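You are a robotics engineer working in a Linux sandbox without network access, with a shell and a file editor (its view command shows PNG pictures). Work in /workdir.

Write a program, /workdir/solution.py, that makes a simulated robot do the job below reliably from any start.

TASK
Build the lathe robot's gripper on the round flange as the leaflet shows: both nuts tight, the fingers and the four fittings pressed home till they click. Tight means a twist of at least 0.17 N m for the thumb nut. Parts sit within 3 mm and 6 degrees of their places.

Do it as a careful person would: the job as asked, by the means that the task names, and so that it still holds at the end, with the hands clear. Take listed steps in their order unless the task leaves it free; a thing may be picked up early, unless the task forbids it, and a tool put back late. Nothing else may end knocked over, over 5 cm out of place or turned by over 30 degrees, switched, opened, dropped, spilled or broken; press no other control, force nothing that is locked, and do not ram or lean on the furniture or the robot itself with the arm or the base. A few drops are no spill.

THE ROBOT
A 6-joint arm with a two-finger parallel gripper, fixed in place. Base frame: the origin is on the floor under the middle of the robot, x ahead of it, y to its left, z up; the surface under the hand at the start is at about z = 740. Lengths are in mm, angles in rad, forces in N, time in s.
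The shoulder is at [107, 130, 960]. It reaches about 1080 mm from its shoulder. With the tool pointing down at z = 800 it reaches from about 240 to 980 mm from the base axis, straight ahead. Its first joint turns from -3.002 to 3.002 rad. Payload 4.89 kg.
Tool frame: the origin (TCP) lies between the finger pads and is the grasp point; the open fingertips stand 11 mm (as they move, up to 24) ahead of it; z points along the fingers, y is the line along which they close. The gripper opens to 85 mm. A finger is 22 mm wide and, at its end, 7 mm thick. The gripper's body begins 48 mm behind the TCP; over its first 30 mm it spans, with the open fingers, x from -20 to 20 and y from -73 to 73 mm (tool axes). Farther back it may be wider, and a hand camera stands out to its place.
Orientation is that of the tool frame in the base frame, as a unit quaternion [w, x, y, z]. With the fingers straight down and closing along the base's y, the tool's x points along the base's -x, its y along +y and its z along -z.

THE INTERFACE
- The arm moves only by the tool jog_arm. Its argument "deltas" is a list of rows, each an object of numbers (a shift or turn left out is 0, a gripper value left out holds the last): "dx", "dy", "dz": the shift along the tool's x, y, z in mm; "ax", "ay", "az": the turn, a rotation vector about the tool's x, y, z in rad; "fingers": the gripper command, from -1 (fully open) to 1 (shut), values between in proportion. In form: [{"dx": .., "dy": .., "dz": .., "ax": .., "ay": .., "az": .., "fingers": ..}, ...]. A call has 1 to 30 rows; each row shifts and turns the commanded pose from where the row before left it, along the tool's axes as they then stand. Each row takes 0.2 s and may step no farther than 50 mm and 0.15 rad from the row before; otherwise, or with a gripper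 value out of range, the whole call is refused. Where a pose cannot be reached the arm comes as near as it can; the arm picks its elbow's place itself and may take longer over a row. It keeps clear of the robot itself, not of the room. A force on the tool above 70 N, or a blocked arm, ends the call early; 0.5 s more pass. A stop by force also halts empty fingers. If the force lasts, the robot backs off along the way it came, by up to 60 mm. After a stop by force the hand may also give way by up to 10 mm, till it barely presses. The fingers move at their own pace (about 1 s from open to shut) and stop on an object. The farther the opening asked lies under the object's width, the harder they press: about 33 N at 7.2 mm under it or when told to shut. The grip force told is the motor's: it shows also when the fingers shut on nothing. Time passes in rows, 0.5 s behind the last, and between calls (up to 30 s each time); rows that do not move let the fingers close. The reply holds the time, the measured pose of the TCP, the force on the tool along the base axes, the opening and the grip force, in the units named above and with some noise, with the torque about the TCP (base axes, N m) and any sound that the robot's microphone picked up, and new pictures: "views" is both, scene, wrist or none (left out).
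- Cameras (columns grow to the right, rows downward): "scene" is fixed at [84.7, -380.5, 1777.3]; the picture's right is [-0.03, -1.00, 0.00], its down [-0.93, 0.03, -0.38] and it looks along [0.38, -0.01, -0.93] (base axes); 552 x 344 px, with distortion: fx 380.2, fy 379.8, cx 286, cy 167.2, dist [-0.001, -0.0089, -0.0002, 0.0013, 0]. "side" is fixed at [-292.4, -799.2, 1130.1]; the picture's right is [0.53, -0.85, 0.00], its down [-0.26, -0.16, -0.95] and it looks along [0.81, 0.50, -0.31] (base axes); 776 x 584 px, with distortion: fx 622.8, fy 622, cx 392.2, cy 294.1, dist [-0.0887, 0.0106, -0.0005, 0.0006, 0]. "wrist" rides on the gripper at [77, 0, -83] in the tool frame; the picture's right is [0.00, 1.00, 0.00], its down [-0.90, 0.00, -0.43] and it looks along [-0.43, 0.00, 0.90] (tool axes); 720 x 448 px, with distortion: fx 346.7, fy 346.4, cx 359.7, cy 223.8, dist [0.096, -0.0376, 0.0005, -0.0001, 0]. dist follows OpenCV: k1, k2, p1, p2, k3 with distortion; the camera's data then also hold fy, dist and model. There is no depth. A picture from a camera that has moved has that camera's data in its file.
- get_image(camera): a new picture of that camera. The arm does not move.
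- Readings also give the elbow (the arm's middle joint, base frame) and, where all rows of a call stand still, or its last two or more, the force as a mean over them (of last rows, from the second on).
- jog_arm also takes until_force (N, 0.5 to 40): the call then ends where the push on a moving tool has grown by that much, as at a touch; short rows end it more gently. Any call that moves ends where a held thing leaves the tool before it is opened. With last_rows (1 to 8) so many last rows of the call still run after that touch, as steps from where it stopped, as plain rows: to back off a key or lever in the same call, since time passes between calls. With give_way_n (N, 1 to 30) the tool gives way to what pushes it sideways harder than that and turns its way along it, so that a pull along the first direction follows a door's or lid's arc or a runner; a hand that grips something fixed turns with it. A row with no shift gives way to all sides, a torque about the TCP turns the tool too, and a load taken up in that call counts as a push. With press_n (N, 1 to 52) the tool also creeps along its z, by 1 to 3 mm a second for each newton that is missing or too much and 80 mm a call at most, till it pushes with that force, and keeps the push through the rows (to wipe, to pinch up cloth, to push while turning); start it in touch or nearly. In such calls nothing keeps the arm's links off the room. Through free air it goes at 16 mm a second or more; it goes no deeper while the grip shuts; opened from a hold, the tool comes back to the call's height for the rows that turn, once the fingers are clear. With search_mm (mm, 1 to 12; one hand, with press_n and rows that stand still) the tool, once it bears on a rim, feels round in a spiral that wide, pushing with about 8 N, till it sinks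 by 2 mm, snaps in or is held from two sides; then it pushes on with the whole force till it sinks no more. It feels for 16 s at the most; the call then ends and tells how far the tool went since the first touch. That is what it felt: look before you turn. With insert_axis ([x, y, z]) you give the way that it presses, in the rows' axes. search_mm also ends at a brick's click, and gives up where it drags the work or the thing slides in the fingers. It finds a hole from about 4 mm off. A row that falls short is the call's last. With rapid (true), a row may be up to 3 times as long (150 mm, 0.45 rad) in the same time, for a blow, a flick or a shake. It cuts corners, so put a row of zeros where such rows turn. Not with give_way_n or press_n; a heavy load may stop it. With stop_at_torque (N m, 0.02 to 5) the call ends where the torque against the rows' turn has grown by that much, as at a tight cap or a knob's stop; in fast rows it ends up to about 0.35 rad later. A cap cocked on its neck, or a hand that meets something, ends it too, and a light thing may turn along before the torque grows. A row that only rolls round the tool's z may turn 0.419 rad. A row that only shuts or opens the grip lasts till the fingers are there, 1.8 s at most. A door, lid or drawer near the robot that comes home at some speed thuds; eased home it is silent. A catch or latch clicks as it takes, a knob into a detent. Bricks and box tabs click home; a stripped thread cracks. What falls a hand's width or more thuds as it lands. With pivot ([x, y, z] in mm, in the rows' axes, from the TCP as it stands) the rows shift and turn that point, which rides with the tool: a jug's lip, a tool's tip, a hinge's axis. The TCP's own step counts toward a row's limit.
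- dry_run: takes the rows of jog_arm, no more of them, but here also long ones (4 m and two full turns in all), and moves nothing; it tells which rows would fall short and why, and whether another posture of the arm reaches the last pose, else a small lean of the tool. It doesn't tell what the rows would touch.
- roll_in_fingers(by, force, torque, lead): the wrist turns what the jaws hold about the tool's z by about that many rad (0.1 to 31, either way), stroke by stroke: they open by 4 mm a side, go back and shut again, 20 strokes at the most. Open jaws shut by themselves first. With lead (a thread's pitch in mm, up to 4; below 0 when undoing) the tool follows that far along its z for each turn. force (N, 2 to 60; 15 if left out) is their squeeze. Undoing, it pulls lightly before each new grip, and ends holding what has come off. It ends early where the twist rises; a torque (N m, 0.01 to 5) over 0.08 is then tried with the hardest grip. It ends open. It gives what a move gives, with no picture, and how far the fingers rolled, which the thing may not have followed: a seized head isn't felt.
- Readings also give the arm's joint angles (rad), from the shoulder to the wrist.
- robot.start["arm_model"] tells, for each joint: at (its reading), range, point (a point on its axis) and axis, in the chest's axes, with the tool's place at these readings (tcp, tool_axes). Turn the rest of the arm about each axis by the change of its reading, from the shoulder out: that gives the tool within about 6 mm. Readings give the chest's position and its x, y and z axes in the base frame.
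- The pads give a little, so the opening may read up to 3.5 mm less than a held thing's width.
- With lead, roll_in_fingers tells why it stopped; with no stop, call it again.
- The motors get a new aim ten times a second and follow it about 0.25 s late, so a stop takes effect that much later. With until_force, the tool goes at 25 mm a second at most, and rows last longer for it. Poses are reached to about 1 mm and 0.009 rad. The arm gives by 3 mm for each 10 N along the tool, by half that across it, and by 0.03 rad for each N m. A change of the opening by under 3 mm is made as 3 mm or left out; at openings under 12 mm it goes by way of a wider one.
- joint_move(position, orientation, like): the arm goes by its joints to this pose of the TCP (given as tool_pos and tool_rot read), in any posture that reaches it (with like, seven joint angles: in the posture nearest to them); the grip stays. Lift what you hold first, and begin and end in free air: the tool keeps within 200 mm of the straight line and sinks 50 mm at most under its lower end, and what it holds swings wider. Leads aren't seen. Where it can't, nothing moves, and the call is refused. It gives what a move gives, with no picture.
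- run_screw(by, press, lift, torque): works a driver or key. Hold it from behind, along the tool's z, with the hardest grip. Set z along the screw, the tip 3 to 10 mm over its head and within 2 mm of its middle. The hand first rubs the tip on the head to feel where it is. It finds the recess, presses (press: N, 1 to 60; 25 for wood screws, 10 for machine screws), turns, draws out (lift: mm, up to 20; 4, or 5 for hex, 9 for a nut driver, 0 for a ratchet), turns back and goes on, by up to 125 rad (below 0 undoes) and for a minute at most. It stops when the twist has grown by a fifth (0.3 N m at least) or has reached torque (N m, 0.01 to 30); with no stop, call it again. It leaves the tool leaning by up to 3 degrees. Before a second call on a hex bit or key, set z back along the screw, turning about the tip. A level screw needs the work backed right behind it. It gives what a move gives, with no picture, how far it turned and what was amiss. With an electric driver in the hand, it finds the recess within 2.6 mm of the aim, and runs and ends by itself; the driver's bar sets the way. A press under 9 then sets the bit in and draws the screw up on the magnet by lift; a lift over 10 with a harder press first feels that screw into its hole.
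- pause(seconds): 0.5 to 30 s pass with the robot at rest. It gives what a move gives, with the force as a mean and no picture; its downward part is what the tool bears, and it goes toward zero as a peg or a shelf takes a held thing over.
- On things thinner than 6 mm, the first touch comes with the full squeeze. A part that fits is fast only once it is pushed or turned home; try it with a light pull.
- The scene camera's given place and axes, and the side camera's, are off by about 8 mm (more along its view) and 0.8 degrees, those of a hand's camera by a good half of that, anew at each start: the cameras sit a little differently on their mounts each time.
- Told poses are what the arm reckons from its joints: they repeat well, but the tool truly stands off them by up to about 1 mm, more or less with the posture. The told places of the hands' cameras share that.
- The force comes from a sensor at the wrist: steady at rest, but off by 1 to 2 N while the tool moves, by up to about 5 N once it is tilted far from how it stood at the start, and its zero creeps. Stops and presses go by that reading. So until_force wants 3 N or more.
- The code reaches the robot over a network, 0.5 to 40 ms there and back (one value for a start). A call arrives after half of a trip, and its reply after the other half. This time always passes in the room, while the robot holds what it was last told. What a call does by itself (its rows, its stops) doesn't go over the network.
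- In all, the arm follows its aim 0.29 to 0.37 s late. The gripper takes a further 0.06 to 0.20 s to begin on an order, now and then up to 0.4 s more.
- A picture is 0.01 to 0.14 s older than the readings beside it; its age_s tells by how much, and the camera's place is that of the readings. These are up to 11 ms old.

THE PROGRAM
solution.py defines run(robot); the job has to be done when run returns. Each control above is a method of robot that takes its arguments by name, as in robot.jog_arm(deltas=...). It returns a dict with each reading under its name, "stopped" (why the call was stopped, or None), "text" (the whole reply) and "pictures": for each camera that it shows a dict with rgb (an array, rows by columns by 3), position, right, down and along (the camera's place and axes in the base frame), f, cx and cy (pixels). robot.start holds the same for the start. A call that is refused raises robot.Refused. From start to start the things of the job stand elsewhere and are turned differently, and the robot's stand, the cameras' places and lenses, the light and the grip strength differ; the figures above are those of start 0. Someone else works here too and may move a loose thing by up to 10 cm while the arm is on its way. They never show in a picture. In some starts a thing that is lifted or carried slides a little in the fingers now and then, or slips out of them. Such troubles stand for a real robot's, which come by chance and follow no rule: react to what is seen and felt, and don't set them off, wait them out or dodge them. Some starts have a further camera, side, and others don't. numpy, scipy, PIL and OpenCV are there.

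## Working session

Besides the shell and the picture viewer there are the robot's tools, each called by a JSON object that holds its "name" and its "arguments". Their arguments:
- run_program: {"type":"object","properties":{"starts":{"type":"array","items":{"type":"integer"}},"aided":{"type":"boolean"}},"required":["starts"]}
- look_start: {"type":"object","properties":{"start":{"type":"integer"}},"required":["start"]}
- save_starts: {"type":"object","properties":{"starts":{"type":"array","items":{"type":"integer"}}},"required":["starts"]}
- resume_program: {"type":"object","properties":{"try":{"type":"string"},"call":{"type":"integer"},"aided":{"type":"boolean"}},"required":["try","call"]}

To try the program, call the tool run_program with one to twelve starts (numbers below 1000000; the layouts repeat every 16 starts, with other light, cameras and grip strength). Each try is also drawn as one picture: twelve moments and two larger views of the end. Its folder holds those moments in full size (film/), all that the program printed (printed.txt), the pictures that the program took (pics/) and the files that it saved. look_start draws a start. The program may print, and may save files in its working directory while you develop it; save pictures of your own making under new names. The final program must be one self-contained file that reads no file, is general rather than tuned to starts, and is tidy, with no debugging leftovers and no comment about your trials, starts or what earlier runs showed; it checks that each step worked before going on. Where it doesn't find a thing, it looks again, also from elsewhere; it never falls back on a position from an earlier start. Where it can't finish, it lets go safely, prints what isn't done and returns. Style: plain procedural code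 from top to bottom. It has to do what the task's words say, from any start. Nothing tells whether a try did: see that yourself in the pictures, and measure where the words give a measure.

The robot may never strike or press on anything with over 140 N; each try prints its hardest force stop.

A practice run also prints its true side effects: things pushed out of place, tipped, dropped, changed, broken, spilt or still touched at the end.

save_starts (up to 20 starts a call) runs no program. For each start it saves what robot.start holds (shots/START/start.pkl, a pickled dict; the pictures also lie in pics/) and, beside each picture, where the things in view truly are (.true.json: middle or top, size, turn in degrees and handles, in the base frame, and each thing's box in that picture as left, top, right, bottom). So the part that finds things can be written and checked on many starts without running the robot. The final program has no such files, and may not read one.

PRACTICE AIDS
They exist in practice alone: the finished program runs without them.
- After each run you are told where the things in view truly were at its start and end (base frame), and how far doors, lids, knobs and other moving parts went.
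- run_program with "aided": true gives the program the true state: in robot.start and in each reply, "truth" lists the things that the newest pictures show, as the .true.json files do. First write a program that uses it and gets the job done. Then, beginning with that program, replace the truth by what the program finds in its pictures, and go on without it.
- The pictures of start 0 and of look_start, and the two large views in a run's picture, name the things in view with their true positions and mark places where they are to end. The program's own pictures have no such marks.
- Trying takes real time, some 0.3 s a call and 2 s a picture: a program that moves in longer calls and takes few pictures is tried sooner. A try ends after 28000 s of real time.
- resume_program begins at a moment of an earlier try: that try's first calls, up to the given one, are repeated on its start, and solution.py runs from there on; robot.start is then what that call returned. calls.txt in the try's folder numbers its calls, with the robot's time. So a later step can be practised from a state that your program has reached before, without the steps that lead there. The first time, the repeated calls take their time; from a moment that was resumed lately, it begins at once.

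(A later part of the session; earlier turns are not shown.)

View /workdir/dev/o.png

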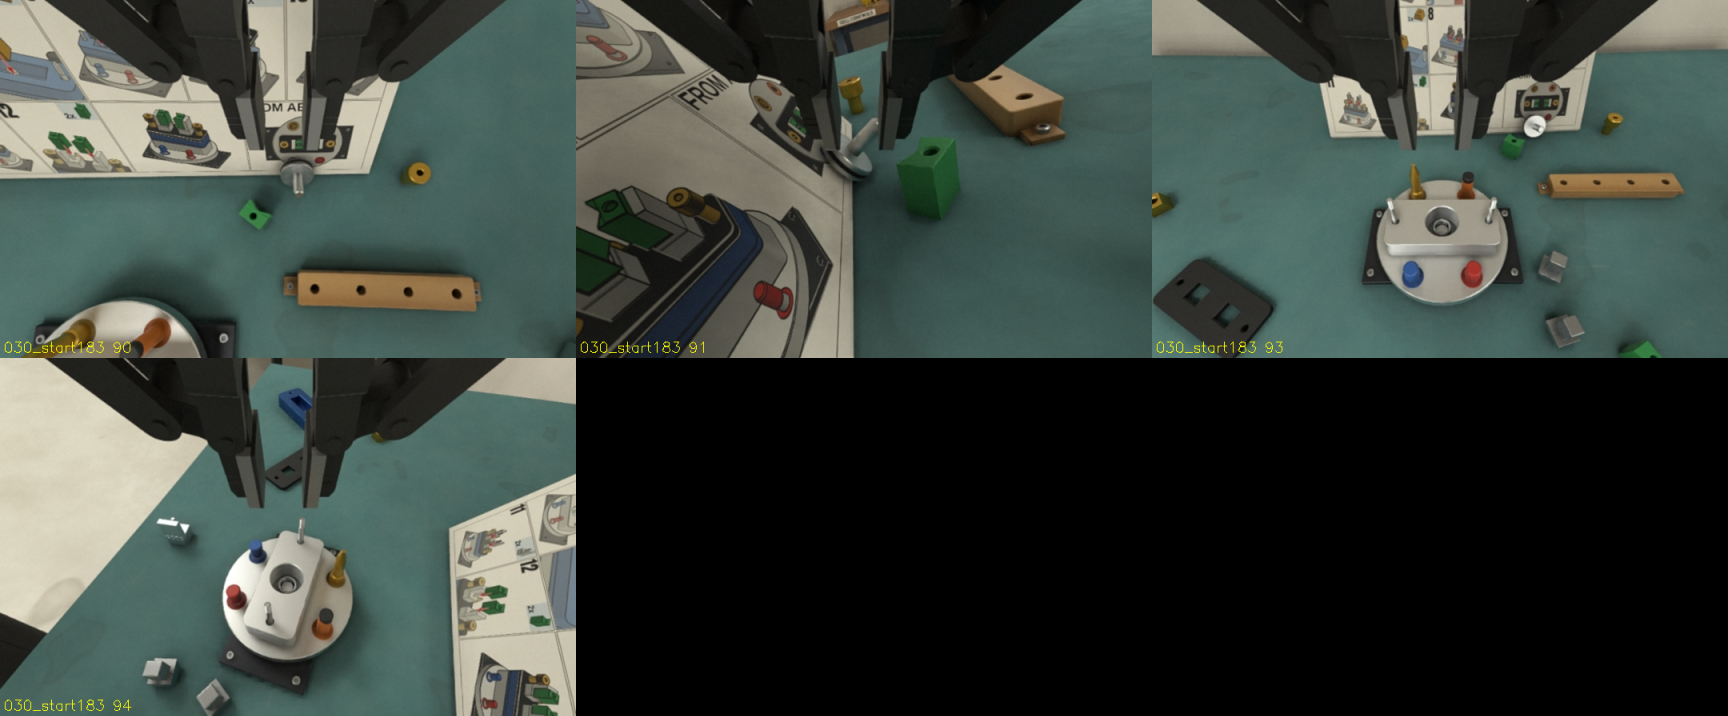

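```bash
cd /workdir && sed -n 464,506p runs/030_start183/log.txt | cut -c1-170; sed -n 1,400p src/d_scene.py
```

```text
DROP piston leaflet
SLIPPED piston [151.71 206.31  24.8 ] [-123.62  -18.9   -36.  ]
    577.5 [ 633.1 -563.5  843. ] [-0.4, 0.3, -0.2] 18.2  
    578.4 [ 633.2 -563.4  878.7] [-0.6, 0.5, 0.2] 18.2  
    579.6 [ 634.2 -562.8  924.7] [-0.5, 0.5, -0.9] 18.2  
    582.2 [ 633.2 -564.1  925.4] [-1.2, 1.0, -0.4] 18.2  
photo 88
thing flange [ 0. -0.  0.] 0 1.0 0.0
thing leaflet [ 20. 200. -36.] 1 1.0 0.0
thing cover [-254.8  -68.3  -36. ] 152 1.0 0.68
thing jaw guide [-418.6 -110.2  -36. ] -131 1.0 0.77
thing rack [239.9  84.6 -36. ] -180 1.0 0.72
thing finger [421.7  23.6 -36. ] -124 1.0 0.64
thing jaw [126.7 -36.9 -36. ] 62 1.0 0.66
thing jaw [121.6 -99.2 -36. ] 16 1.0 0.64
thing finger [ -44.8 -186.6  -36. ] 9 1.0 0.72
thing wedge [-384.6   60.4  -36. ] -138 1.0 0.74
thing nut [ 243.7 -160.2  -36. ] 135 1.0 0.73
thing nut [275.5 199.2 -36. ] 135 1.0 0.69
thing pad [112.6 155.6 -36. ] -126 1.0 0.62
thing pad [ 190.6 -123.6  -36. ] 28 1.0 0.63
thing orange fitting [ 32.   52.  -12.5] -150 1.0 0.0
thing brass nozzle [-32.   52.  -12.5] -165 1.0 0.0
thing red valve [ 32.  -52.  -12.5] -165 1.0 0.0
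thing blue valve [-32.  -52.  -12.5] 180 1.0 0.0
thing spring [ 0. -0.  0.] -75 1.0 0.0
thing housing [ 0. -0.  0.] 0 1.0 0.0
thing piston [160.7 192.  -18.3] -2 0.0 0.4
    584.5 [ 622.4 -541.3  925.8] [-0.1, 0.4, 0.3] 18.2  
    585.6 [ 622.4 -541.5  845.5] [-1.1, 0.7, 0.7] 18.2  
photo 89
    587.9 [ 622.7 -541.3  943. ] [-0.3, -0.2, -0.6] 18.2  
    589.1 [ 629.7 -548.9  943.3] [-1.4, 1.0, -0.2] 18.2  
photo 90
  # first piston 89 [159.98 191.95 -18.25] -0.8 found 0.39 ['piston/0.0/-137:0.40 piston/-0.4/70:0.32 finger/1.0/-132:0.30', 'piston/0.0/-135:0.16 piston/1.0/0:0.15 pisto
SHIFT piston 9.97 [ 400. -130.  -36.] 1.0 [33.23 60.  ]
    593.9 [ 629.7 -548.7  943.4] [-1.2, 1.2, 0.3] 18.2  
    598.2 [ 646.3 -512.7  943. ] [-0.6, -2.0, 2.0] 18.2  
    599.7 [ 646.4 -512.5  806. ] [-0.2, -1.7, 1.2] 18.2  
photo 91
  # last piston 91 [160.39 190.75 -18.25] -3.4 found 0.23 0.86
NOT AS IT WAS piston
    604.1 [ 647.1 -511.9 1014.6] [-0.4, -1.7, 0.9] 18.2  


# ---------------------------------------------------------------- finding the things on the table

def colour_at(view, colour):
    """Where the view shows this colour."""
    if 'labels' not in view:
        tint = chroma(cv2.GaussianBlur(view['rgb'], (0, 0), 0.8)) - S['white']
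        view['labels'] = np.uint8(np.argmin([norm(tint[:, :, None] - np.float32(t), axis=3).min(2) for t in COLOURS.values()], 0))
    return (view['labels'] == list(COLOURS).index(colour)) & (view['clear'] > 0)


def grown(mask, pixels):
    return cv2.dilate(np.uint8(mask), np.ones((2 * pixels + 1,) * 2, np.uint8)) > 0


def outline(view, kind, pose, margin=0):
    """The pixels that a thing covers."""
    mask = np.zeros_like(view['clear'])
    for low, high in SHAPES[kind]['solids']:
        points = np.vstack([low + (high - low) * s for s in np.linspace(0, 1, 12 if kind == 'leaflet' else 2)])
        if kind == 'leaflet':
            points = np.vstack([points + (np.roll(points, 1, 0) - points) * s for s in np.linspace(0, 1, 12)])
        points = apply(pose, points)
        points = points[(points - view['cam'][:3, 3]) @ view['cam'][:3, 2] > 10]
        if len(points) > 2:
            fill(mask, project(view, view['cam'], points))
    return grown(mask, margin)


def bare_table(views, x, y):
    """Over a grid in the flange's frame: its points, where some view shows bare table, and where only something else."""
    grid = np.dstack([*np.meshgrid(x, y), np.full((len(y), len(x)), -FLANGE_HEIGHT)])
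    seen, bare = np.zeros(grid.shape[:2], bool), np.zeros(grid.shape[:2], bool)
    for view in views:
        uv = project(view, view['cam'], apply(S['flange'], grid.reshape(-1, 3)))
        inside = in_sight(view, uv).reshape(len(y), -1)
        seen |= inside
        bare |= inside & (sample(np.float32(colour_at(view, 'table')), uv.reshape(len(y), -1, 2)) > 0.5)
    return grid, bare, seen & ~bare


def find_leaflet(views):
    """The leaflet stands where a strip as long as it is hides the table, behind the flange."""
    step = 5.0
    grid, bare, hidden = bare_table(views, np.arange(-600, 601, step), np.arange(100, 460, step))
    evidence = np.float32(hidden) - bare
    best, pose = 0.3, None
    for yaw in np.radians(np.arange(-30, 31, 1.0)):
        s = np.arange(-260, 261, step)
        a, b = (np.dstack(np.meshgrid(s, s)) @ turn([0, 0, yaw])[:2, :2]).transpose(2, 0, 1)
        inside = (abs(a) < 216) & (b > 0) & (b < 50)
        kernel = np.float32(np.where(inside, 1, -1.0 * ((abs(a) < 250) & (b > -40) & (b < 50))))
        score = cv2.filter2D(evidence, -1, kernel / abs(kernel).sum(), borderType=cv2.BORDER_CONSTANT)
        k = np.unravel_index(score.argmax(), score.shape)
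        if score[k] > best:
            best, pose = score[k], S['flange'] @ upright(*grid[k], yaw)
    return pose


def note_table(views):
    """Note the table's edges, but for the far one, which may be out of sight, and a grid of spots that lie well inside them."""
    grid, bare, _ = bare_table(views, np.arange(-800, 801, 5.0), np.arange(-450, 551, 5.0))
    _, labels, sizes, _ = cv2.connectedComponentsWithStats(cv2.erode(np.uint8(bare), np.ones((3, 3), np.uint8)))
    grid = apply(S['flange'], grid)
    top = np.float32(grid[labels == 1 + sizes[1:, 4].argmax()][:, :2])
    S['edges'] = ConvexHull(cv2.boxPoints(cv2.minAreaRect(top))).equations
    S['spots'] = grid[::4, ::4][inside_table(grid[::4, ::4]) > 90]
    S['edges'] = S['edges'][S['edges'][:, :2] @ S['flange'][:2, 1] < 0.7]


def inside_table(points):
    """How far points lie inside the table's edges."""
    return -(points[..., :2] @ S['edges'][:, :2].T + S['edges'][:, 2]).max(-1)


def over_table(view):
    """The pixels that have the table top behind them."""
    if 'table' not in view:
        h, w = view['clear'].shape
        uv = np.dstack(np.meshgrid(np.arange(4, w, 8), np.arange(4, h, 8)))
        view['table'] = cv2.resize(inside_table(ground(view, uv, S['table'])).reshape(len(uv), -1), (w, h)) > 0
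    return view['table']


def middle_of(thing):
    return apply(thing['pose'], [0, 0, SHAPES[thing['kind']]['top'] / 2])


def cloud_of(kind, pose):
    return apply(pose, SHAPES[kind]['cloud'])


def loose(kind=None):
    return [t for t in S['things'] if not t.get('fixed') and kind in (None, t['kind'])]


def nearest(kind, point, within=np.inf):
    things = [t for t in loose(kind) if norm((middle_of(t) - point)[:2]) < within]
    return min(things, key=lambda t: norm((middle_of(t) - point)[:2]), default=None)


def missing(kind):
    return sum(t['kind'] == kind for t in S['things']) < (PARTS[kind][0] if kind in PARTS else 1)


def forget(thing):
    S['things'] = [t for t in S['things'] if t is not thing]


def shown(view, kind, pose):
    """The share of a thing that lies in the view, clear of the fingers."""
    return in_sight(view, project(view, view['cam'], cloud_of(kind, pose)[::3])).mean()


def tinted(view, kind, pose, colour):
    """The share of a thing's outline that the view shows in this colour."""
    mask = outline(view, kind, pose) & (view['clear'] > 0)
    return colour_at(view, colour)[mask].sum() / (mask.sum() + 1)


def patches(view, colour):
    """The patches of a colour that lie on the table and belong to no known thing: their masks, middles (pixels) and areas (mm2)."""
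    free = colour_at(view, colour) & over_table(view)
    for thing in S['things']:
        key = thing['kind'], thing['pose'].tobytes()
        if key not in view:
            view[key] = np.packbits(outline(view, thing['kind'], thing['pose'], 8 if thing['kind'] == 'leaflet' else 3))
        free = free & (np.unpackbits(view[key], count=free.size).reshape(free.shape) == 0)
    free = cv2.morphologyEx(np.uint8(free), cv2.MORPH_OPEN, np.ones((4, 4), np.uint8))
    count, labels, _, middles = cv2.connectedComponentsWithStats(np.uint8(grown(free, 3)))
    for i in range(1, count):
        mask = (labels == i) & (free > 0)
        sight = ground(view, middles[i], S['table'] + 15)[0] - view['cam'][:3, 3]
        area = mask.sum() * ((sight @ view['cam'][:3, 2]) / view['K'][0, 0]) ** 2
        if 60 < area < 14000 and norm(sight) < 520 and colour_at(view, 'table')[grown(mask, 6) & ~grown(mask, 4)].mean() > 0.25:
            yield mask, middles[i], area


def cut_off(view, mask):
    rim = grown(mask, 3)
    return bool(not (view['clear'] & over_table(view))[rim].all() or rim[[0, -1]].any() or rim[:, [0, -1]].any())


def explain(views, view, mask, middle, kind, rest):
    """How well a patch is explained by a thing that rests in a given way: a mark from 0 to 1, and the thing's pose."""
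    cloud, colour = cloud_of(kind, rest), PARTS[kind][1] if kind in PARTS else 'wood'
    length, height = np.ptp(cloud[:, :2], axis=0).max(), cloud[:, 2].max()
    alike = 1 if abs(rest[2, 2]) < 0.99 else PARTS[kind][2] if kind in PARTS else 2
    spot = ground(view, middle, S['table'] + 0.65 * height)[0]
    yaws = np.linspace(0, 2 * np.pi / alike, int(np.clip(0.75 * length, 24, 60) / alike), endpoint=False) if alike else [0]
    tries = [upright(*spot[:2], S['table'], yaw) @ rest for yaw in yaws]
    others = [v for v in views if v is not view and shown(v, kind, tries[0]) > 0.9 and tinted(v, kind, tries[0], colour) > 0.1]
    chosen = [view] + sorted(others, key=lambda v: norm(v['cam'][:3, 3] - spot))[:2]
    large, results = length > 100, []
    if large:
        tries = [frame(T[:3, 3], turn([0, 0, yaw]) @ T[:3, :3]) for T in search(SHAPES[kind], chosen, tries, 36, 3)[:3]
                 for yaw in np.radians((-3, -1.5, 0, 1.5, 3))]
    for pose in search(SHAPES[kind], chosen, tries, *((10, 1) if large else (14, 1.4)))[:2 if large else 5]:
        pose, found = fit_on_table(SHAPES[kind], chosen, pose, (4, 3, 2, 2) if large else (3, 2, 2))
        inside = outline(view, kind, pose)
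        mark = found * grown(inside, 1)[mask].mean() * min(1, 4 * mask.sum() / (inside.sum() + 1))
        results.append((mark * min(1, max(shown(v, kind, pose) for v in chosen) / 0.7), pose))
    return max(results, key=lambda r: r[0])


def identify(views, view, mask, middle, kinds, thorough):
    """The thing, of these kinds, that explains a patch best. Standing things, and kinds that are still missing, are preferred."""
    things = []
    for fallen in (False, True):
        for kind in kinds:
            doubt = 0.06 * (not missing(kind)) + (0.12 if kind in PLATES else 0.04) * fallen
            for rest in FALLEN.get(kind, []) if fallen else [np.eye(4)]:
                mark, pose = explain(views, view, mask, middle, kind, rest)
                things.append(dict(kind=kind, pose=pose, mark=mark - doubt, fixed=kind == 'rack'))
        best = max(things, key=lambda t: t['mark'])
        if best['mark'] > (0.68 if thorough else 0.5):
            break
    S.setdefault('ranks', []).append(sorted(things, key=lambda t: -t['mark'])[:3])  #DEV
    return best


def take_stock(views, target=None):
    """Add to the known things whatever lies unexplained in these views; what lies near the target gets most care."""
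    for large in (True, False):
        for colour in list(COLOURS)[1:]:
            kinds = [k for k in PARTS if PARTS[k][1] == colour and (k in PLATES) == large] + ['rack'] * (large and colour == 'wood')
            kinds = [k for k in kinds if sum(t['kind'] == k and t.get('fixed', False) for t in S['things']) < PARTS.get(k, [1])[0]]
            tried = []
            while kinds:
                todo = [(cut_off(view, mask), -area, i, mask, middle) for i, view in enumerate(views)
                        for mask, middle, area in patches(view, colour)
                        if (area > 2000 if large else area < 2400) and (i, *middle.round()) not in tried]
                if not todo:
                    break
                _, _, i, mask, middle = min(todo, key=lambda p: p[:3])
                tried.append((i, *middle.round()))
                thorough = target is not None and norm(ground(views[i], middle, target[2])[0] - target) < 40
                thing = identify(views, views[i], mask, middle, kinds, thorough)
                if thing['mark'] > 0.33:
                    S['things'].append(thing)
        if large:
            look_in_rack(views)


def look_in_rack(views):
    """Find out which of the missing fittings stand in the rack's holes."""
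    for pose in [t['pose'] @ frame([x, 0, 5]) for t in S['things'] if t['kind'] == 'rack' for x in RACK_HOLES]:
        things = []
        for kind in [k for k in PORTS if all(t['kind'] != k for t in S['things']) and not nearest(None, pose[:3, 3], 5)]:
            chosen = [v for v in views if shown(v, kind, pose) > 0.9]
            tint = max([tinted(v, kind, pose, PARTS[kind][1]) for v in chosen], default=0)
            things.append(dict(kind=kind, pose=pose, mark=fit_on_table(SHAPES[kind], chosen, pose, (2, 2))[1] + min(tint, 0.2)))
        S['things'] += [t for t in sorted(things, key=lambda t: t['mark'])[-1:] if t['mark'] > 0.56]


def review(views, target=None):
    """Bring the known things up to date with the last of these views. The target is identified anew in any case."""
    view, doubted = views[-1], []
    for thing in [t for t in loose() if not t.get('stray')]:
        kind, pose = thing['kind'], thing['pose']
        if thing is target or (shown(view, kind, pose) > 0.9 and norm(pose[:3, 3] - view['cam'][:3, 3]) < 450
                               and fit_on_table(SHAPES[kind], [view], pose, (4, 2))[1] < 0.3):
            doubted.append(thing)
            forget(thing)
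    take_stock(views, target and middle_of(target))
    for thing in doubted:
        kind, pose = thing['kind'], thing['pose']
        if thing is target:
            still_there = fit_on_table(SHAPES[kind], [view], pose, (3, 2, 2))[1] > 0.55
        else:
            still_there = tinted(view, kind, pose, 'table') < (0.8 if PARTS[kind][1] == 'grey' else 0.6)
        if still_there and not nearest(None, middle_of(thing), 20):
            S['things'].append(thing)


# ---------------------------------------------------------------- finding a part that leans, or lies on the work

def remembered(view):
    """What is kept of a view for a later comparison: its picture, the arm's stand, and where the known things were."""
    things = [(t['kind'], t['pose']) for t in S['things']]
    return dict(picture=view['picture'], width=view['width'], stand=view['stand'], things=things)


def changed(memory, after):
    """How much each pixel of a view differs from an earlier view from the same stand (0 to 1). Known moves are left out."""
    before, (h, w) = make_view(memory['picture'], memory['width']), after['clear'].shape
    there = project(before, before['cam'], ground(after, np.dstack(np.meshgrid(range(w), range(h))), S['flange'][2, 3]))
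    aligned = sample(before['rgb'], there.reshape(h, w, 2))
    old, new = (np.log(cv2.GaussianBlur(rgb, (0, 0), 0.8) + 15) for rgb in (aligned, after['rgb']))
    new -= np.median(new - old, (0, 1))
    change = np.maximum(new - cv2.dilate(old, None), cv2.erode(old, None) - new).max(2)
    then, now = memory['things'], remembered(after)['things']
    for things, others in ((then, now), (now, then)):
        for kind, pose in things:
            if not any(kind == other and norm((pose - T)[:3, 3]) < 5 for other, T in others):
                change[outline(after, kind, pose, 6)] = 0
    return np.float32(np.clip(change / 0.3, 0, 1) * after['clear'] * before['clear'])


def changed_on_table(memory, after):
    """The places on the table, away from the flange, where something has changed; the largest first."""
    change = cv2.GaussianBlur(changed(memory, after), (0, 0), 3)
    _, labels, sizes, middles = cv2.connectedComponentsWithStats(np.uint8(change > 0.5))
    spots = [ground(after, middles[i], S['table'] + 15)[0] for i in 1 + np.argsort(-sizes[1:, 4])
             if sizes[i, 4] > 100 and colour_at(after, 'table')[labels == i].mean() < 0.95]
    return [spot for spot in spots if inside_table(spot) > 0 and norm(spot - S['flange'][:3, 3]) > 120][:3]


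def changed_on_work(kind, memories, afters):
    """The places round the flange that have changed as seen from several sides, the plainest first."""
    grid = np.moveaxis(np.float32(np.mgrid[-180:181:4, -180:181:4, -32:130:4]), 0, -1)
    size, changes = np.ptp(SHAPES[kind]['cloud'], axis=0).max(), [changed(*pair) for pair in zip(memories, afters)]
    pixels = [np.float32([project(view, view['cam'], apply(S['flange'], row.reshape(-1, 3))) for row in grid]) for view in afters]
    for _ in range(3):
        agreed = np.prod([sample(change, uv) + 0.15 for change, uv in zip(changes, pixels)], 0).reshape(grid.shape[:3])
        score = gaussian_filter(agreed, size / 19, mode='constant') * (1 - norm(grid[..., :2], axis=3) / 350)
        if score.max() < 0.03:
            return
        log('changed', grid.reshape(-1, 3)[score.argmax()], score.max())  #DEV
        yield apply(S['flange'], grid.reshape(-1, 3)[score.argmax()])
        for change, uv in zip(changes, pixels):
            cv2.circle(change, np.int32(uv.reshape(-1, 2)[score.argmax()]), int(0.6 * size), 0, -1)


def attitudes(kind, step):
    """Turns about a step apart that cover all the ways in which a part can lie."""
    spins = np.arange(0, 2 * np.pi / PARTS[kind][2], step) if PARTS[kind][2] else [0]
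    tilts = np.arange(0, (np.pi / 2 if kind in EITHER_WAY_UP else np.pi) + step / 2, np.pi / 2 / np.ceil(np.pi / 2 / step))
    return [turn([0, 0, yaw]) @ turn([0, tilt, 0]) @ turn([0, 0, spin - yaw]) for tilt in tilts for spin in spins
            for yaw in np.linspace(0, 2 * np.pi, int(2 * np.pi * np.sin(tilt) / step) + 1, endpoint=False)]


def new_edges(view):
    """The view for a coarse search: its edges are widened, and those of the known things count for nothing."""
    known = np.zeros_like(view['clear'])
    for thing in S['things']:
        u, v = np.int32(seen_edges(SHAPES[thing['kind']], view, inv(thing['pose']) @ view['cam'])[1].round()).T
        known[v, u] = 1
    maps = np.where(grown(known, 2), np.minimum(edge_maps(view), CHANCE), edge_maps(view))
    return dict(view, maps=np.array([cv2.GaussianBlur(cv2.dilate(m, None), (0, 0), 1.5) - 0.08 for m in maps]))


def any_pose(kind, views, spot):
    """The pose, however it is turned, in which a part near this spot fits the views best, and the share of its edges found."""
    model, foot, coarse = SHAPES[kind], frame(-UP * SHAPES[kind]['top'] / 2), [new_edges(view) for view in views]
    step, shifts = (0.19, (28, 4, 24)) if kind in PLATES else (0.33, (15, 2.5, 15))
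    results = []
    for start in search(model, coarse, [frame(spot, R) @ foot for R in attitudes(kind, step)], *shifts)[:50]:
        middle = start @ inv(foot)
        x, found = fit(model, views, lambda x: [inv(middle @ nudge(x) @ foot) @ v['cam'] for v in views],
                       np.zeros(6), (8, 6, 4, 3, 2, 2), 1.0)
        pose = middle @ nudge(x) @ foot
        length = sum(seen_edges(model, view, inv(pose) @ view['cam'])[3].sum() for view in views)
        results.append(((found - CHANCE) * length, pose, found))
    return max(results, key=lambda r: r[0])[1:]


def exposed(view, thing):
    """The share of a thing that the view shows, and that no other thing hides."""
    points = cloud_of(thing['kind'], thing['pose'])
    free = in_sight(view, project(view, view['cam'], points))
    for other in S['things']:
        if other is not thing:
            local = inv(other['pose'])
            free &= ~hidden_by(SHAPES[other['kind']]['hulls'], apply(local, view['cam'][:3, 3]), apply(local, points))
    return free.mean()
```

```bash
cd /workdir && grep -n "spring" runs/030_start182/log.txt | cut -c1-170 | head -20; cat src/h_build.py; cat dev/drops.py
```

```text
53:thing spring [-114.8   41.8  -36. ] 135 1.0 0.73
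72:  # first orange fitting 19 [307.65  84.81 -31.  ] 180.0 found 0.82 ['blue v/1.0/0:0.62', 'red va/1.0/0:0.65', 'piston/-0.4/93:0.20 spring/0.0/64:0.16 spring/1.0/0:0.1
111:  # first brass nozzle 26 [217.65  84.86 -31.  ] 180.0 found 0.84 ['piston/-0.4/93:0.20 spring/0.0/64:0.16 spring/1.0/0:0.11', 'spring/0.0/134:0.06 spring/1.0/0:0.01 
149:  # first red valve 33 [-127.63  -60.5   -36.  ] 134.7 found 0.7 ['spring/0.0/75:0.06 spring/1.0/0:0.02 jaw/-0.3/165:-0.03', 'spring/0.0/-179:0.20 jaw/-0.1/114:0.09 j
196:thing spring [-114.8   41.8  -36. ] 135 1.0 0.73
233:  # first red valve 45 [ 262.1  -150.62  -36.  ] 135.7 found 0.67 ['spring/0.0/-179:0.20 jaw/-0.1/114:0.09 jaw/0.0/-65:0.08', 'spring/1.0/0:0.00 spring/0.0/64:-0.00 j
270:  # first blue valve 52 [ 43.72 102.46 -36.  ] 134.8 found 0.64 ['spring/1.0/0:0.00 spring/0.0/64:-0.00 jaw/1.0/-20:-0.04', 'blue v/1.0/0:0.64 blue v/-1.0/179:0.23 bl
325:thing spring [-114.8   41.8  -36. ] 135 1.0 0.73
353:STEP spring
364:  # first spring 66 [-114.57   41.68  -36.  ] 134.8 found 0.65 ['spring/1.0/0:0.65 spring/0.0/30:0.29 finger/1.0/135:0.28']
369:  # last spring 67 [-114.69   41.83  -36.  ] 135.3 found 0.65 1.0
377:  # hand spring 68 [-114.75   42.42   -5.55] 135.4 found 0.63 [-0.   0.1 -0. ] 0.0
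382:  # hand spring 69 [ 0.25  0.01 30.53] -164.9 found 0.54 [-0.   0.   0.1] 0.0
391:  # done spring 70 [0.36 0.15 0.17] -165.0 found 0.66 0.2
459:thing spring [-0.  0.  0.] -165 1.0 0.0
748:thing spring [-0.  0.  0.] -165 1.0 0.0
850:thing spring [-0.  0.  0.] -165 1.0 0.0
1157:thing spring [-0.  0.  0.] -165 1.0 0.0


# ---------------------------------------------------------------- putting in place

# The steps in the leaflet's order: the part, its seat on the flange (x, y, z, turn), and how far above it the way in begins.
STEPS = [(kind, (x, y, -12.5, 0), 12.5) for kind, (x, y) in PORTS.items()] + [
    ('spring', (0, 0, 0, 0), 6), ('housing', (0, 0, 0, 0), 76), ('piston', (0, 0, 14, 0), 16), ('jaw guide', (0, 0, 30, 0), 46),
    ('wedge', (0, 0, 36, 0), 18), ('jaw', (21, 0, 36, 0), 18), ('jaw', (-21, 0, 36, np.pi), 18), ('cover', (0, 0, 54, 0), 24),
    ('nut', (52, 0, 62, 0), 14), ('nut', (-52, 0, 62, 0), 14),
    ('finger', (23.4, 0, 63, 0), 15), ('finger', (-23.4, 0, 63, np.pi), 15),
    ('pad', (17.6, 0, 83, 0), 28), ('pad', (-17.6, 0, 83, np.pi), 28)]
DROP = {'wedge': 9.5}  # the fingers do not fit into the guide, so the wedge slides the last of its way
DOWN = {'wedge': 11, 'nut': 8, 'finger': 5}  # how high over its seat a part may stop and yet be in; 2.5 for the others
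SUNK = {'piston': 12, 'wedge': 15, 'jaw': 16.5, **dict.fromkeys(PORTS, 12.6)}  # how much of a seated part is out of sight
CARRIERS = {'finger': ('jaw', 27), 'pad': ('finger', 15)}  # what a part goes on where that has play, and how much of it is hidden
CLICKING = (*PORTS, 'finger')
TWIST = 0.25  # N m


def built():
    return [t for t in S['things'] if t.get('built')]


def foot_over(seat):
    return (tool_pose() @ S['held']['pose'])[2, 3] - seat[2, 3]


def upper_part(kind, height):
    """A part's shape without the edges under this height."""
    return dict(SHAPES[kind], edges=SHAPES[kind]['edges'][SHAPES[kind]['edges'][:, 2] >= height])


def drift(model, view, pose):
    """How far a thing on the table stands off its pose, as the view shows it."""
    x, found = fit(model, [view], lambda x: [inv(frame([*x, 0]) @ pose) @ view['cam']], np.zeros(2), (6, 4, 3, 2, 2), 3.0)
    log('  # drift', x, found)  #DEV
    return frame([*x, 0]) if found > 0.3 and norm(x) < 3.5 else np.eye(4)


def line_up(seat, depth):
    """Hold the part over its seat and look at both. Returns the seat as seen from there, or None if the grip is no good."""
    held = S['held']
    kind = held['kind']
    travel(raised(seat @ inv(held['pose']), depth + 25))
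    view = photo()
    if not follow_held(view):
        return None
    if grip_room(raised(seat, DROP.get(kind, 0)), dict(held['grip'], tool=inv(held['pose'])), obstacles()) < -1.5:
        return None
    view['clear'][outline(view, kind, view['tool'] @ held['pose'], 3)] = 0
    if kind in CARRIERS:
        carrier = min([t for t in built() if t['kind'] == CARRIERS[kind][0]], key=lambda t: norm(t['pose'][:2, 3] - seat[:2, 3]))
        return drift(upper_part(*CARRIERS[kind]), view, carrier['pose']) @ seat
    for thing in built():
        view['clear'][outline(view, thing['kind'], thing['pose'], 3)] = 0
    return drift(SHAPES['flange'], view, S['flange']) @ seat


def lower(kind, seat, depth, width):
    """Lower the held part into its seat, feeling round where it catches. Returns whether it went in."""
    T, down = seat @ inv(S['held']['pose']), DOWN.get(kind, 2.5)
    if kind == 'pad':  # it keeps clear of the finger's wall till it is under its top, just over the pin
        depth = 21.5
        move(raised(frame(-2.8 * seat[:3, 0]) @ T, depth + 3), until_force=6)
    settle(raised(T, depth + 3), until_force=6)
    for again in (False, True):
        if again:
            move(raised(T, foot_over(seat) + 1), until_force=15)
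        move(raised(T, DROP.get(kind, -1.5)), until_force=6)
        log('foot', foot_over(seat), (inv(seat) @ tool_pose() @ S['held']['pose'])[:2, 3])  #DEV
        if kind == 'nut':
            press(10)
            move(tool_pose())
        if foot_over(seat) > down:
            press(10, search_mm=width)
            log('searched', foot_over(seat), (inv(seat) @ tool_pose() @ S['held']['pose'])[:2, 3])  #DEV
        if foot_over(seat) < down + (3.5 if kind == 'nut' else 1.2):
            return True
    return False


def click_home(clicks):
    """Press the held part till it clicks; where nothing is heard, a light pull tells whether it is fast."""
    for force in (28, 40):
        press(force)
        if S['clicks'] > clicks:
            return True
    move(tool_pose())
    fast = move(raised(S['aim'], 6), until_force=4)
    log('NO CLICK; fast', fast)  #DEV
    if fast:
        press(28)
    return bool(fast)


def centre(seat):
    """The jaws have play along the line of the studs: slide the held part, and the jaw under it, to its place."""
    off = (inv(seat) @ tool_pose() @ S['held']['pose'])[0, 3]
    if abs(off) > 0.8:
        move(tool_pose())
        settle(frame(-off * seat[:3, 0]) @ tool_pose(), until_force=6)
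        log('centred', off, (inv(seat) @ tool_pose() @ S['held']['pose'])[:3, 3], S['reply']['wrist_force'])  #DEV


def roll(angle, **options):
    S['held'] = None
    reply = heard(S['robot'].roll_in_fingers(by=angle, force=15, lead=float(np.sign(angle)), **options))
    S['aim'], S['opening'] = tool_pose(), reply['grip_width']
    return reply['stopped'] or ''


def tighten(seat, grip):
    """Run a nut down its stud till it takes the twist. Returns whether it did."""
    T = raised(seat @ grip['tool'], min(foot_over(seat), 6) if S['held'] else 0)
    if norm(swing(T[:3, 2], S['aim'][:3, 2])) > 0.03 or tool_pose()[2, 3] - T[2, 3] > 3:
        S['held'] = None
        open_to(grip['opening'])
        settle(T)
    return any('rose to the torque' in roll(31, torque=TWIST) for _ in range(6))


def put(kind, seat, depth):
    """Bring the held part home and let go of it. Returns whether it is fast; one that does not go in is put back."""
    held = S['held']
    for width in (3, 4, 6):
        seen, clicks = line_up(seat, depth), S['clicks']
        if seen is None:
            break
        if lower(kind, seen, depth, width) and (kind not in CLICKING or click_home(clicks)):
            if kind in CARRIERS:
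                centre(seat)
            tight = kind != 'nut' or tighten(seen, held['grip'])
            let_go(held['grip'])
            return tight
        log('RETRY', kind)  #DEV
        move(raised(tool_pose(), max(5, depth + 10 - foot_over(seat))))
    log('PUT BACK', kind)  #DEV
    set_down(held['source'])
    return False


def part_over(kind, seat):
    """The pose of the part that is seen in or over a seat, or None. A second view is taken unless it is plainly home."""
    model, views = upper_part(kind, SUNK.get(kind, 0)), [photo()]
    for second in (False, True):
        if second:
            views.append(look_at(apply(seat, [0, 0, model['top']]), yaw_of(S['flange']) + np.pi / 2, 60, 170))
        results = []
        for start, bonus in ((seat, 0.12), (search(model, views, [raised(seat, h) for h in range(80)], 1, 1)[0], 0)):
            x, found = fit(model, views, lambda x: [inv(start @ upright(*x[:3], x[3] / 20)) @ v['cam'] for v in views],
                           np.zeros(4), (4, 3, 2, 2), [20, 20, 20, 20 if kind == 'pad' else 1e6])
            results.append((found + bonus, start @ upright(*x[:3], x[3] / 20)))
        found, pose = max(results, key=lambda r: r[0])
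        show('done', kind, views, pose, found, (pose - seat)[2, 3].round(1))  #DEV
        if found > 0.44 and (second or (pose - seat)[2, 3] < 3):
            return pose
    return None


def trace(kind, spot, seat):
    """Find a part that has left the hand near a spot. Returns its pose if it has come to stand in or over the seat."""
    stray = norm((spot - S['flange'][:3, 3])[:2]) < 180 and look_on_work(kind)
    if not stray:
        look_round(kind, np.r_[spot[:2], S['table']])
    elif seat is not None:
        off = apply(inv(seat), middle_of(stray)) - UP * SHAPES[kind]['top'] / 2
        flips = [np.eye(3), turn([np.pi, 0, 0])][:1 + (kind in EITHER_WAY_UP)]
        twist = min(norm(turn_of((inv(seat @ t) @ stray['pose'])[:3, :3] @ flip)) for t in turns(kind) for flip in flips)
        if norm(off[:2]) < 3 and twist < (0.4 if kind == 'spring' else 0.08 if PARTS[kind][2] else 0.2):
            forget(stray)
            return raised(seat, off[2])
    return None


def is_home(pose, seat):
    off = inv(seat) @ pose
    return off[2, 3] < 3.5 and norm(off[:2, 3]) < 2.4 and abs(yaw_of(off)) < 0.065


def build_in(kind, seat, depth):
    """One step of the leaflet: fetch a part, bring it home, and see that it is there."""
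    S['overview'] = overview()
    grip, pose = None, None
    for _ in range(10):
        try:
            if pose is not None:
                log('TAKE AGAIN', kind)  #DEV
                take_out(dict(kind=kind, pose=pose), grip)
            if not S['held']:
                fetch(kind, seat)
            grip = S['held']['grip']
            seat = best_seating(kind, seat, grip)[1]
            pose, fastened = None, put(kind, seat, depth)
            if fastened:
                pose = seat if kind in CLICKING else part_over(kind, seat)
            if pose is None and missing(kind):
                pose = trace(kind, seat[:3, 3], seat)
        except Slipped:
            held, spot = S['held'], (tool_pose() @ S['held']['pose'])[:3, 3]
            log('SLIPPED', held['kind'], apply(inv(S['flange']), spot), (inv(S['flange']) @ held['source'])[:3, 3])  #DEV
            let_go(held['grip'])
            pose, fastened = trace(held['kind'], spot, seat if grip and held['kind'] == kind else None), False
            log_things()  #DEV
        if pose is not None and is_home(pose, seat) and (fastened or kind not in (*CLICKING, 'nut')):
            S['things'].append(dict(kind=kind, pose=seat, fixed=True, built=True, grip=grip))
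            return
    raise Trouble('the %s is not in its place' % kind)


def return_to(thing, grip):
    """Bring the open fingers round a part on the flange. Returns whether they got there."""
    open_to(grip['opening'])
    travel(backed(thing['pose'] @ grip['tool'], grip['reach'] + 20))
    return slide_in(thing['pose'] @ grip['tool'], grip)


def take_out(thing, grip):
    """Take a part again that is not home in its seat; a nut is undone first."""
    if return_to(thing, grip):
        for _ in range(6 if thing['kind'] == 'nut' else 0):
            stopped = roll(-31)
            thing['pose'] = tool_pose() @ inv(grip['tool'])
            if stopped or S['reply']['grip_force'] > 5:
                break
        grasp(thing, grip)


def try_nut(nut):
    """Tightening the second nut may have eased the first."""
    if not (return_to(nut, nut['grip']) and tighten(nut['pose'], nut['grip'])):
        raise Trouble('a nut did not become tight')
    let_go(nut['grip'])


def stand_clear():
    """Put down what is in the hand, where it came from, and take the hand away from the work."""
    try:
        if S['held']:
            set_down(S['held']['source'])
    except Slipped:
        S['held'] = None
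    if 'spots' in S:
        look_over(0, 0, elevation=65, distance=400)


def run(robot):
    S.update({'robot': robot, 'reply': robot.start, 'opening': robot.start['grip_width'], 'table': 740.0, 'correction': np.eye(4),
              'held': None, 'things': [], 'clicks': 0, 'off centre': [], 'regrips': {}})
    S['shoulder'] = np.array(robot.start['chest position'], float) + robot.start['arm_model']['point'][0]
    S['aim'] = tool_pose()
    S['mount'] = inv(S['aim']) @ make_view(robot.start['pictures']['wrist'])['told']
    try:
        get_bearings()
        for kind, place, depth in STEPS:
            log('STEP', kind)  #DEV
            build_in(kind, S['flange'] @ upright(*place), depth)
            if [t['kind'] for t in built()[-2:]] == ['nut', 'nut']:
                try_nut(built()[-2])
        print('The gripper is built.')
    except Exception as trouble:  # whatever it is, the hand has to let go and stand clear
        log('TROUBLE', trouble, '' if isinstance(trouble, Trouble) else 'Error ' + __import__('traceback').format_exc())  #DEV
        print('Not done: %s. Still to fit: %s.' % (trouble, ', '.join(step[0] for step in STEPS[len(built()):])))
    try:
        stand_clear()
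    except (Trouble, robot.Refused) as trouble:
        print('The hand could not be taken clear: %s.' % trouble)
    finish_log()  #DEV


# practice only: let parts go on purpose, to try the recovery
import zlib
DR = dict(done=set(), count=0)
_line_up = line_up
def line_up(seat, depth):
    if 'rng' not in DR:
        DR['rng'] = np.random.default_rng(zlib.crc32(np.asarray(S['robot'].start['pictures']['wrist']['rgb']).tobytes()))
    rng, step, held = DR['rng'], len(built()), S['held']
    if step not in DR['done']:
        DR['done'].add(step)
        mode = rng.choice(['none', 'over', 'table', 'leaflet', 'rack', 'part'], p=[0.70, 0.20, 0.03, 0.02, 0.03, 0.02])
        goal = raised(seat @ inv(held['pose']), depth + 25)
        if mode in ('leaflet', 'rack', 'part'):
            things = [t for t in (loose() if mode == 'part' else S['things']) if mode in ('part', t['kind'])]
            if not things:
                return _line_up(seat, depth)
            thing = things[rng.integers(len(things))]
            place = apply(thing['pose'], {'leaflet': [rng.uniform(-190, 190), 5, 45], 'rack': [rng.uniform(-80, 80), rng.uniform(-22, 22), 30],
                                          'part': [*rng.uniform(-12, 12, 2), 0]}[mode])
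            if mode == 'part': place[2] = cloud_of(thing['kind'], thing['pose'])[:, 2].max() + 12
            tries = [frame(place + UP * h, turn([0, 0, a]) @ seat[:3, :3]) @ inv(held['pose']) for h in (0, 15, 30) for a in rng.uniform(-3, 3, 12)]
            tries = [T for T in tries if reachable(T) and room(T, S['opening'] + 10, obstacles()) > 14 and part_room(held['kind'], T @ held['pose'], obstacles()) > 6]
            if not tries:
                return _line_up(seat, depth)
            goal = tries[0]
        if mode != 'none':
            poses = sum(route(goal), [])
            near = np.array([norm(((T @ held['pose'])[:2, 3] - S['flange'][:2, 3])) for T in poses])
            ks = np.flatnonzero(near < 85 if mode == 'over' else near > 85) if mode in ('over', 'table') else [len(poses) - 1]
            if len(ks):
                k = int(rng.choice(ks[-2:] if mode == 'over' and rng.random() < 0.6 else ks))
                if k > 3: jog(poses[:k - 3])
                rows = []
                for j in range(max(k - 3, 0), min(k + 1, len(poses))):
                    d = inv(S['aim']) @ poses[j]; S['aim'] = poses[j]
                    rows.append(dict(zip(('dx', 'dy', 'dz', 'ax', 'ay', 'az'), map(float, np.r_[d[:3, 3], turn_of(d[:3, :3])]))))
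                    if j >= k - (k < len(poses) - 2): rows[-1]['fingers'] = float(max(-1, 1 - (held['grip']['width'] + 8) / 42.5))
                heard(S['robot'].jog_arm(deltas=rows))
                S['opening'] = S['reply']['grip_width']
                log('DROP', held['kind'], mode)
                raise Slipped
    return _line_up(seat, depth)
```

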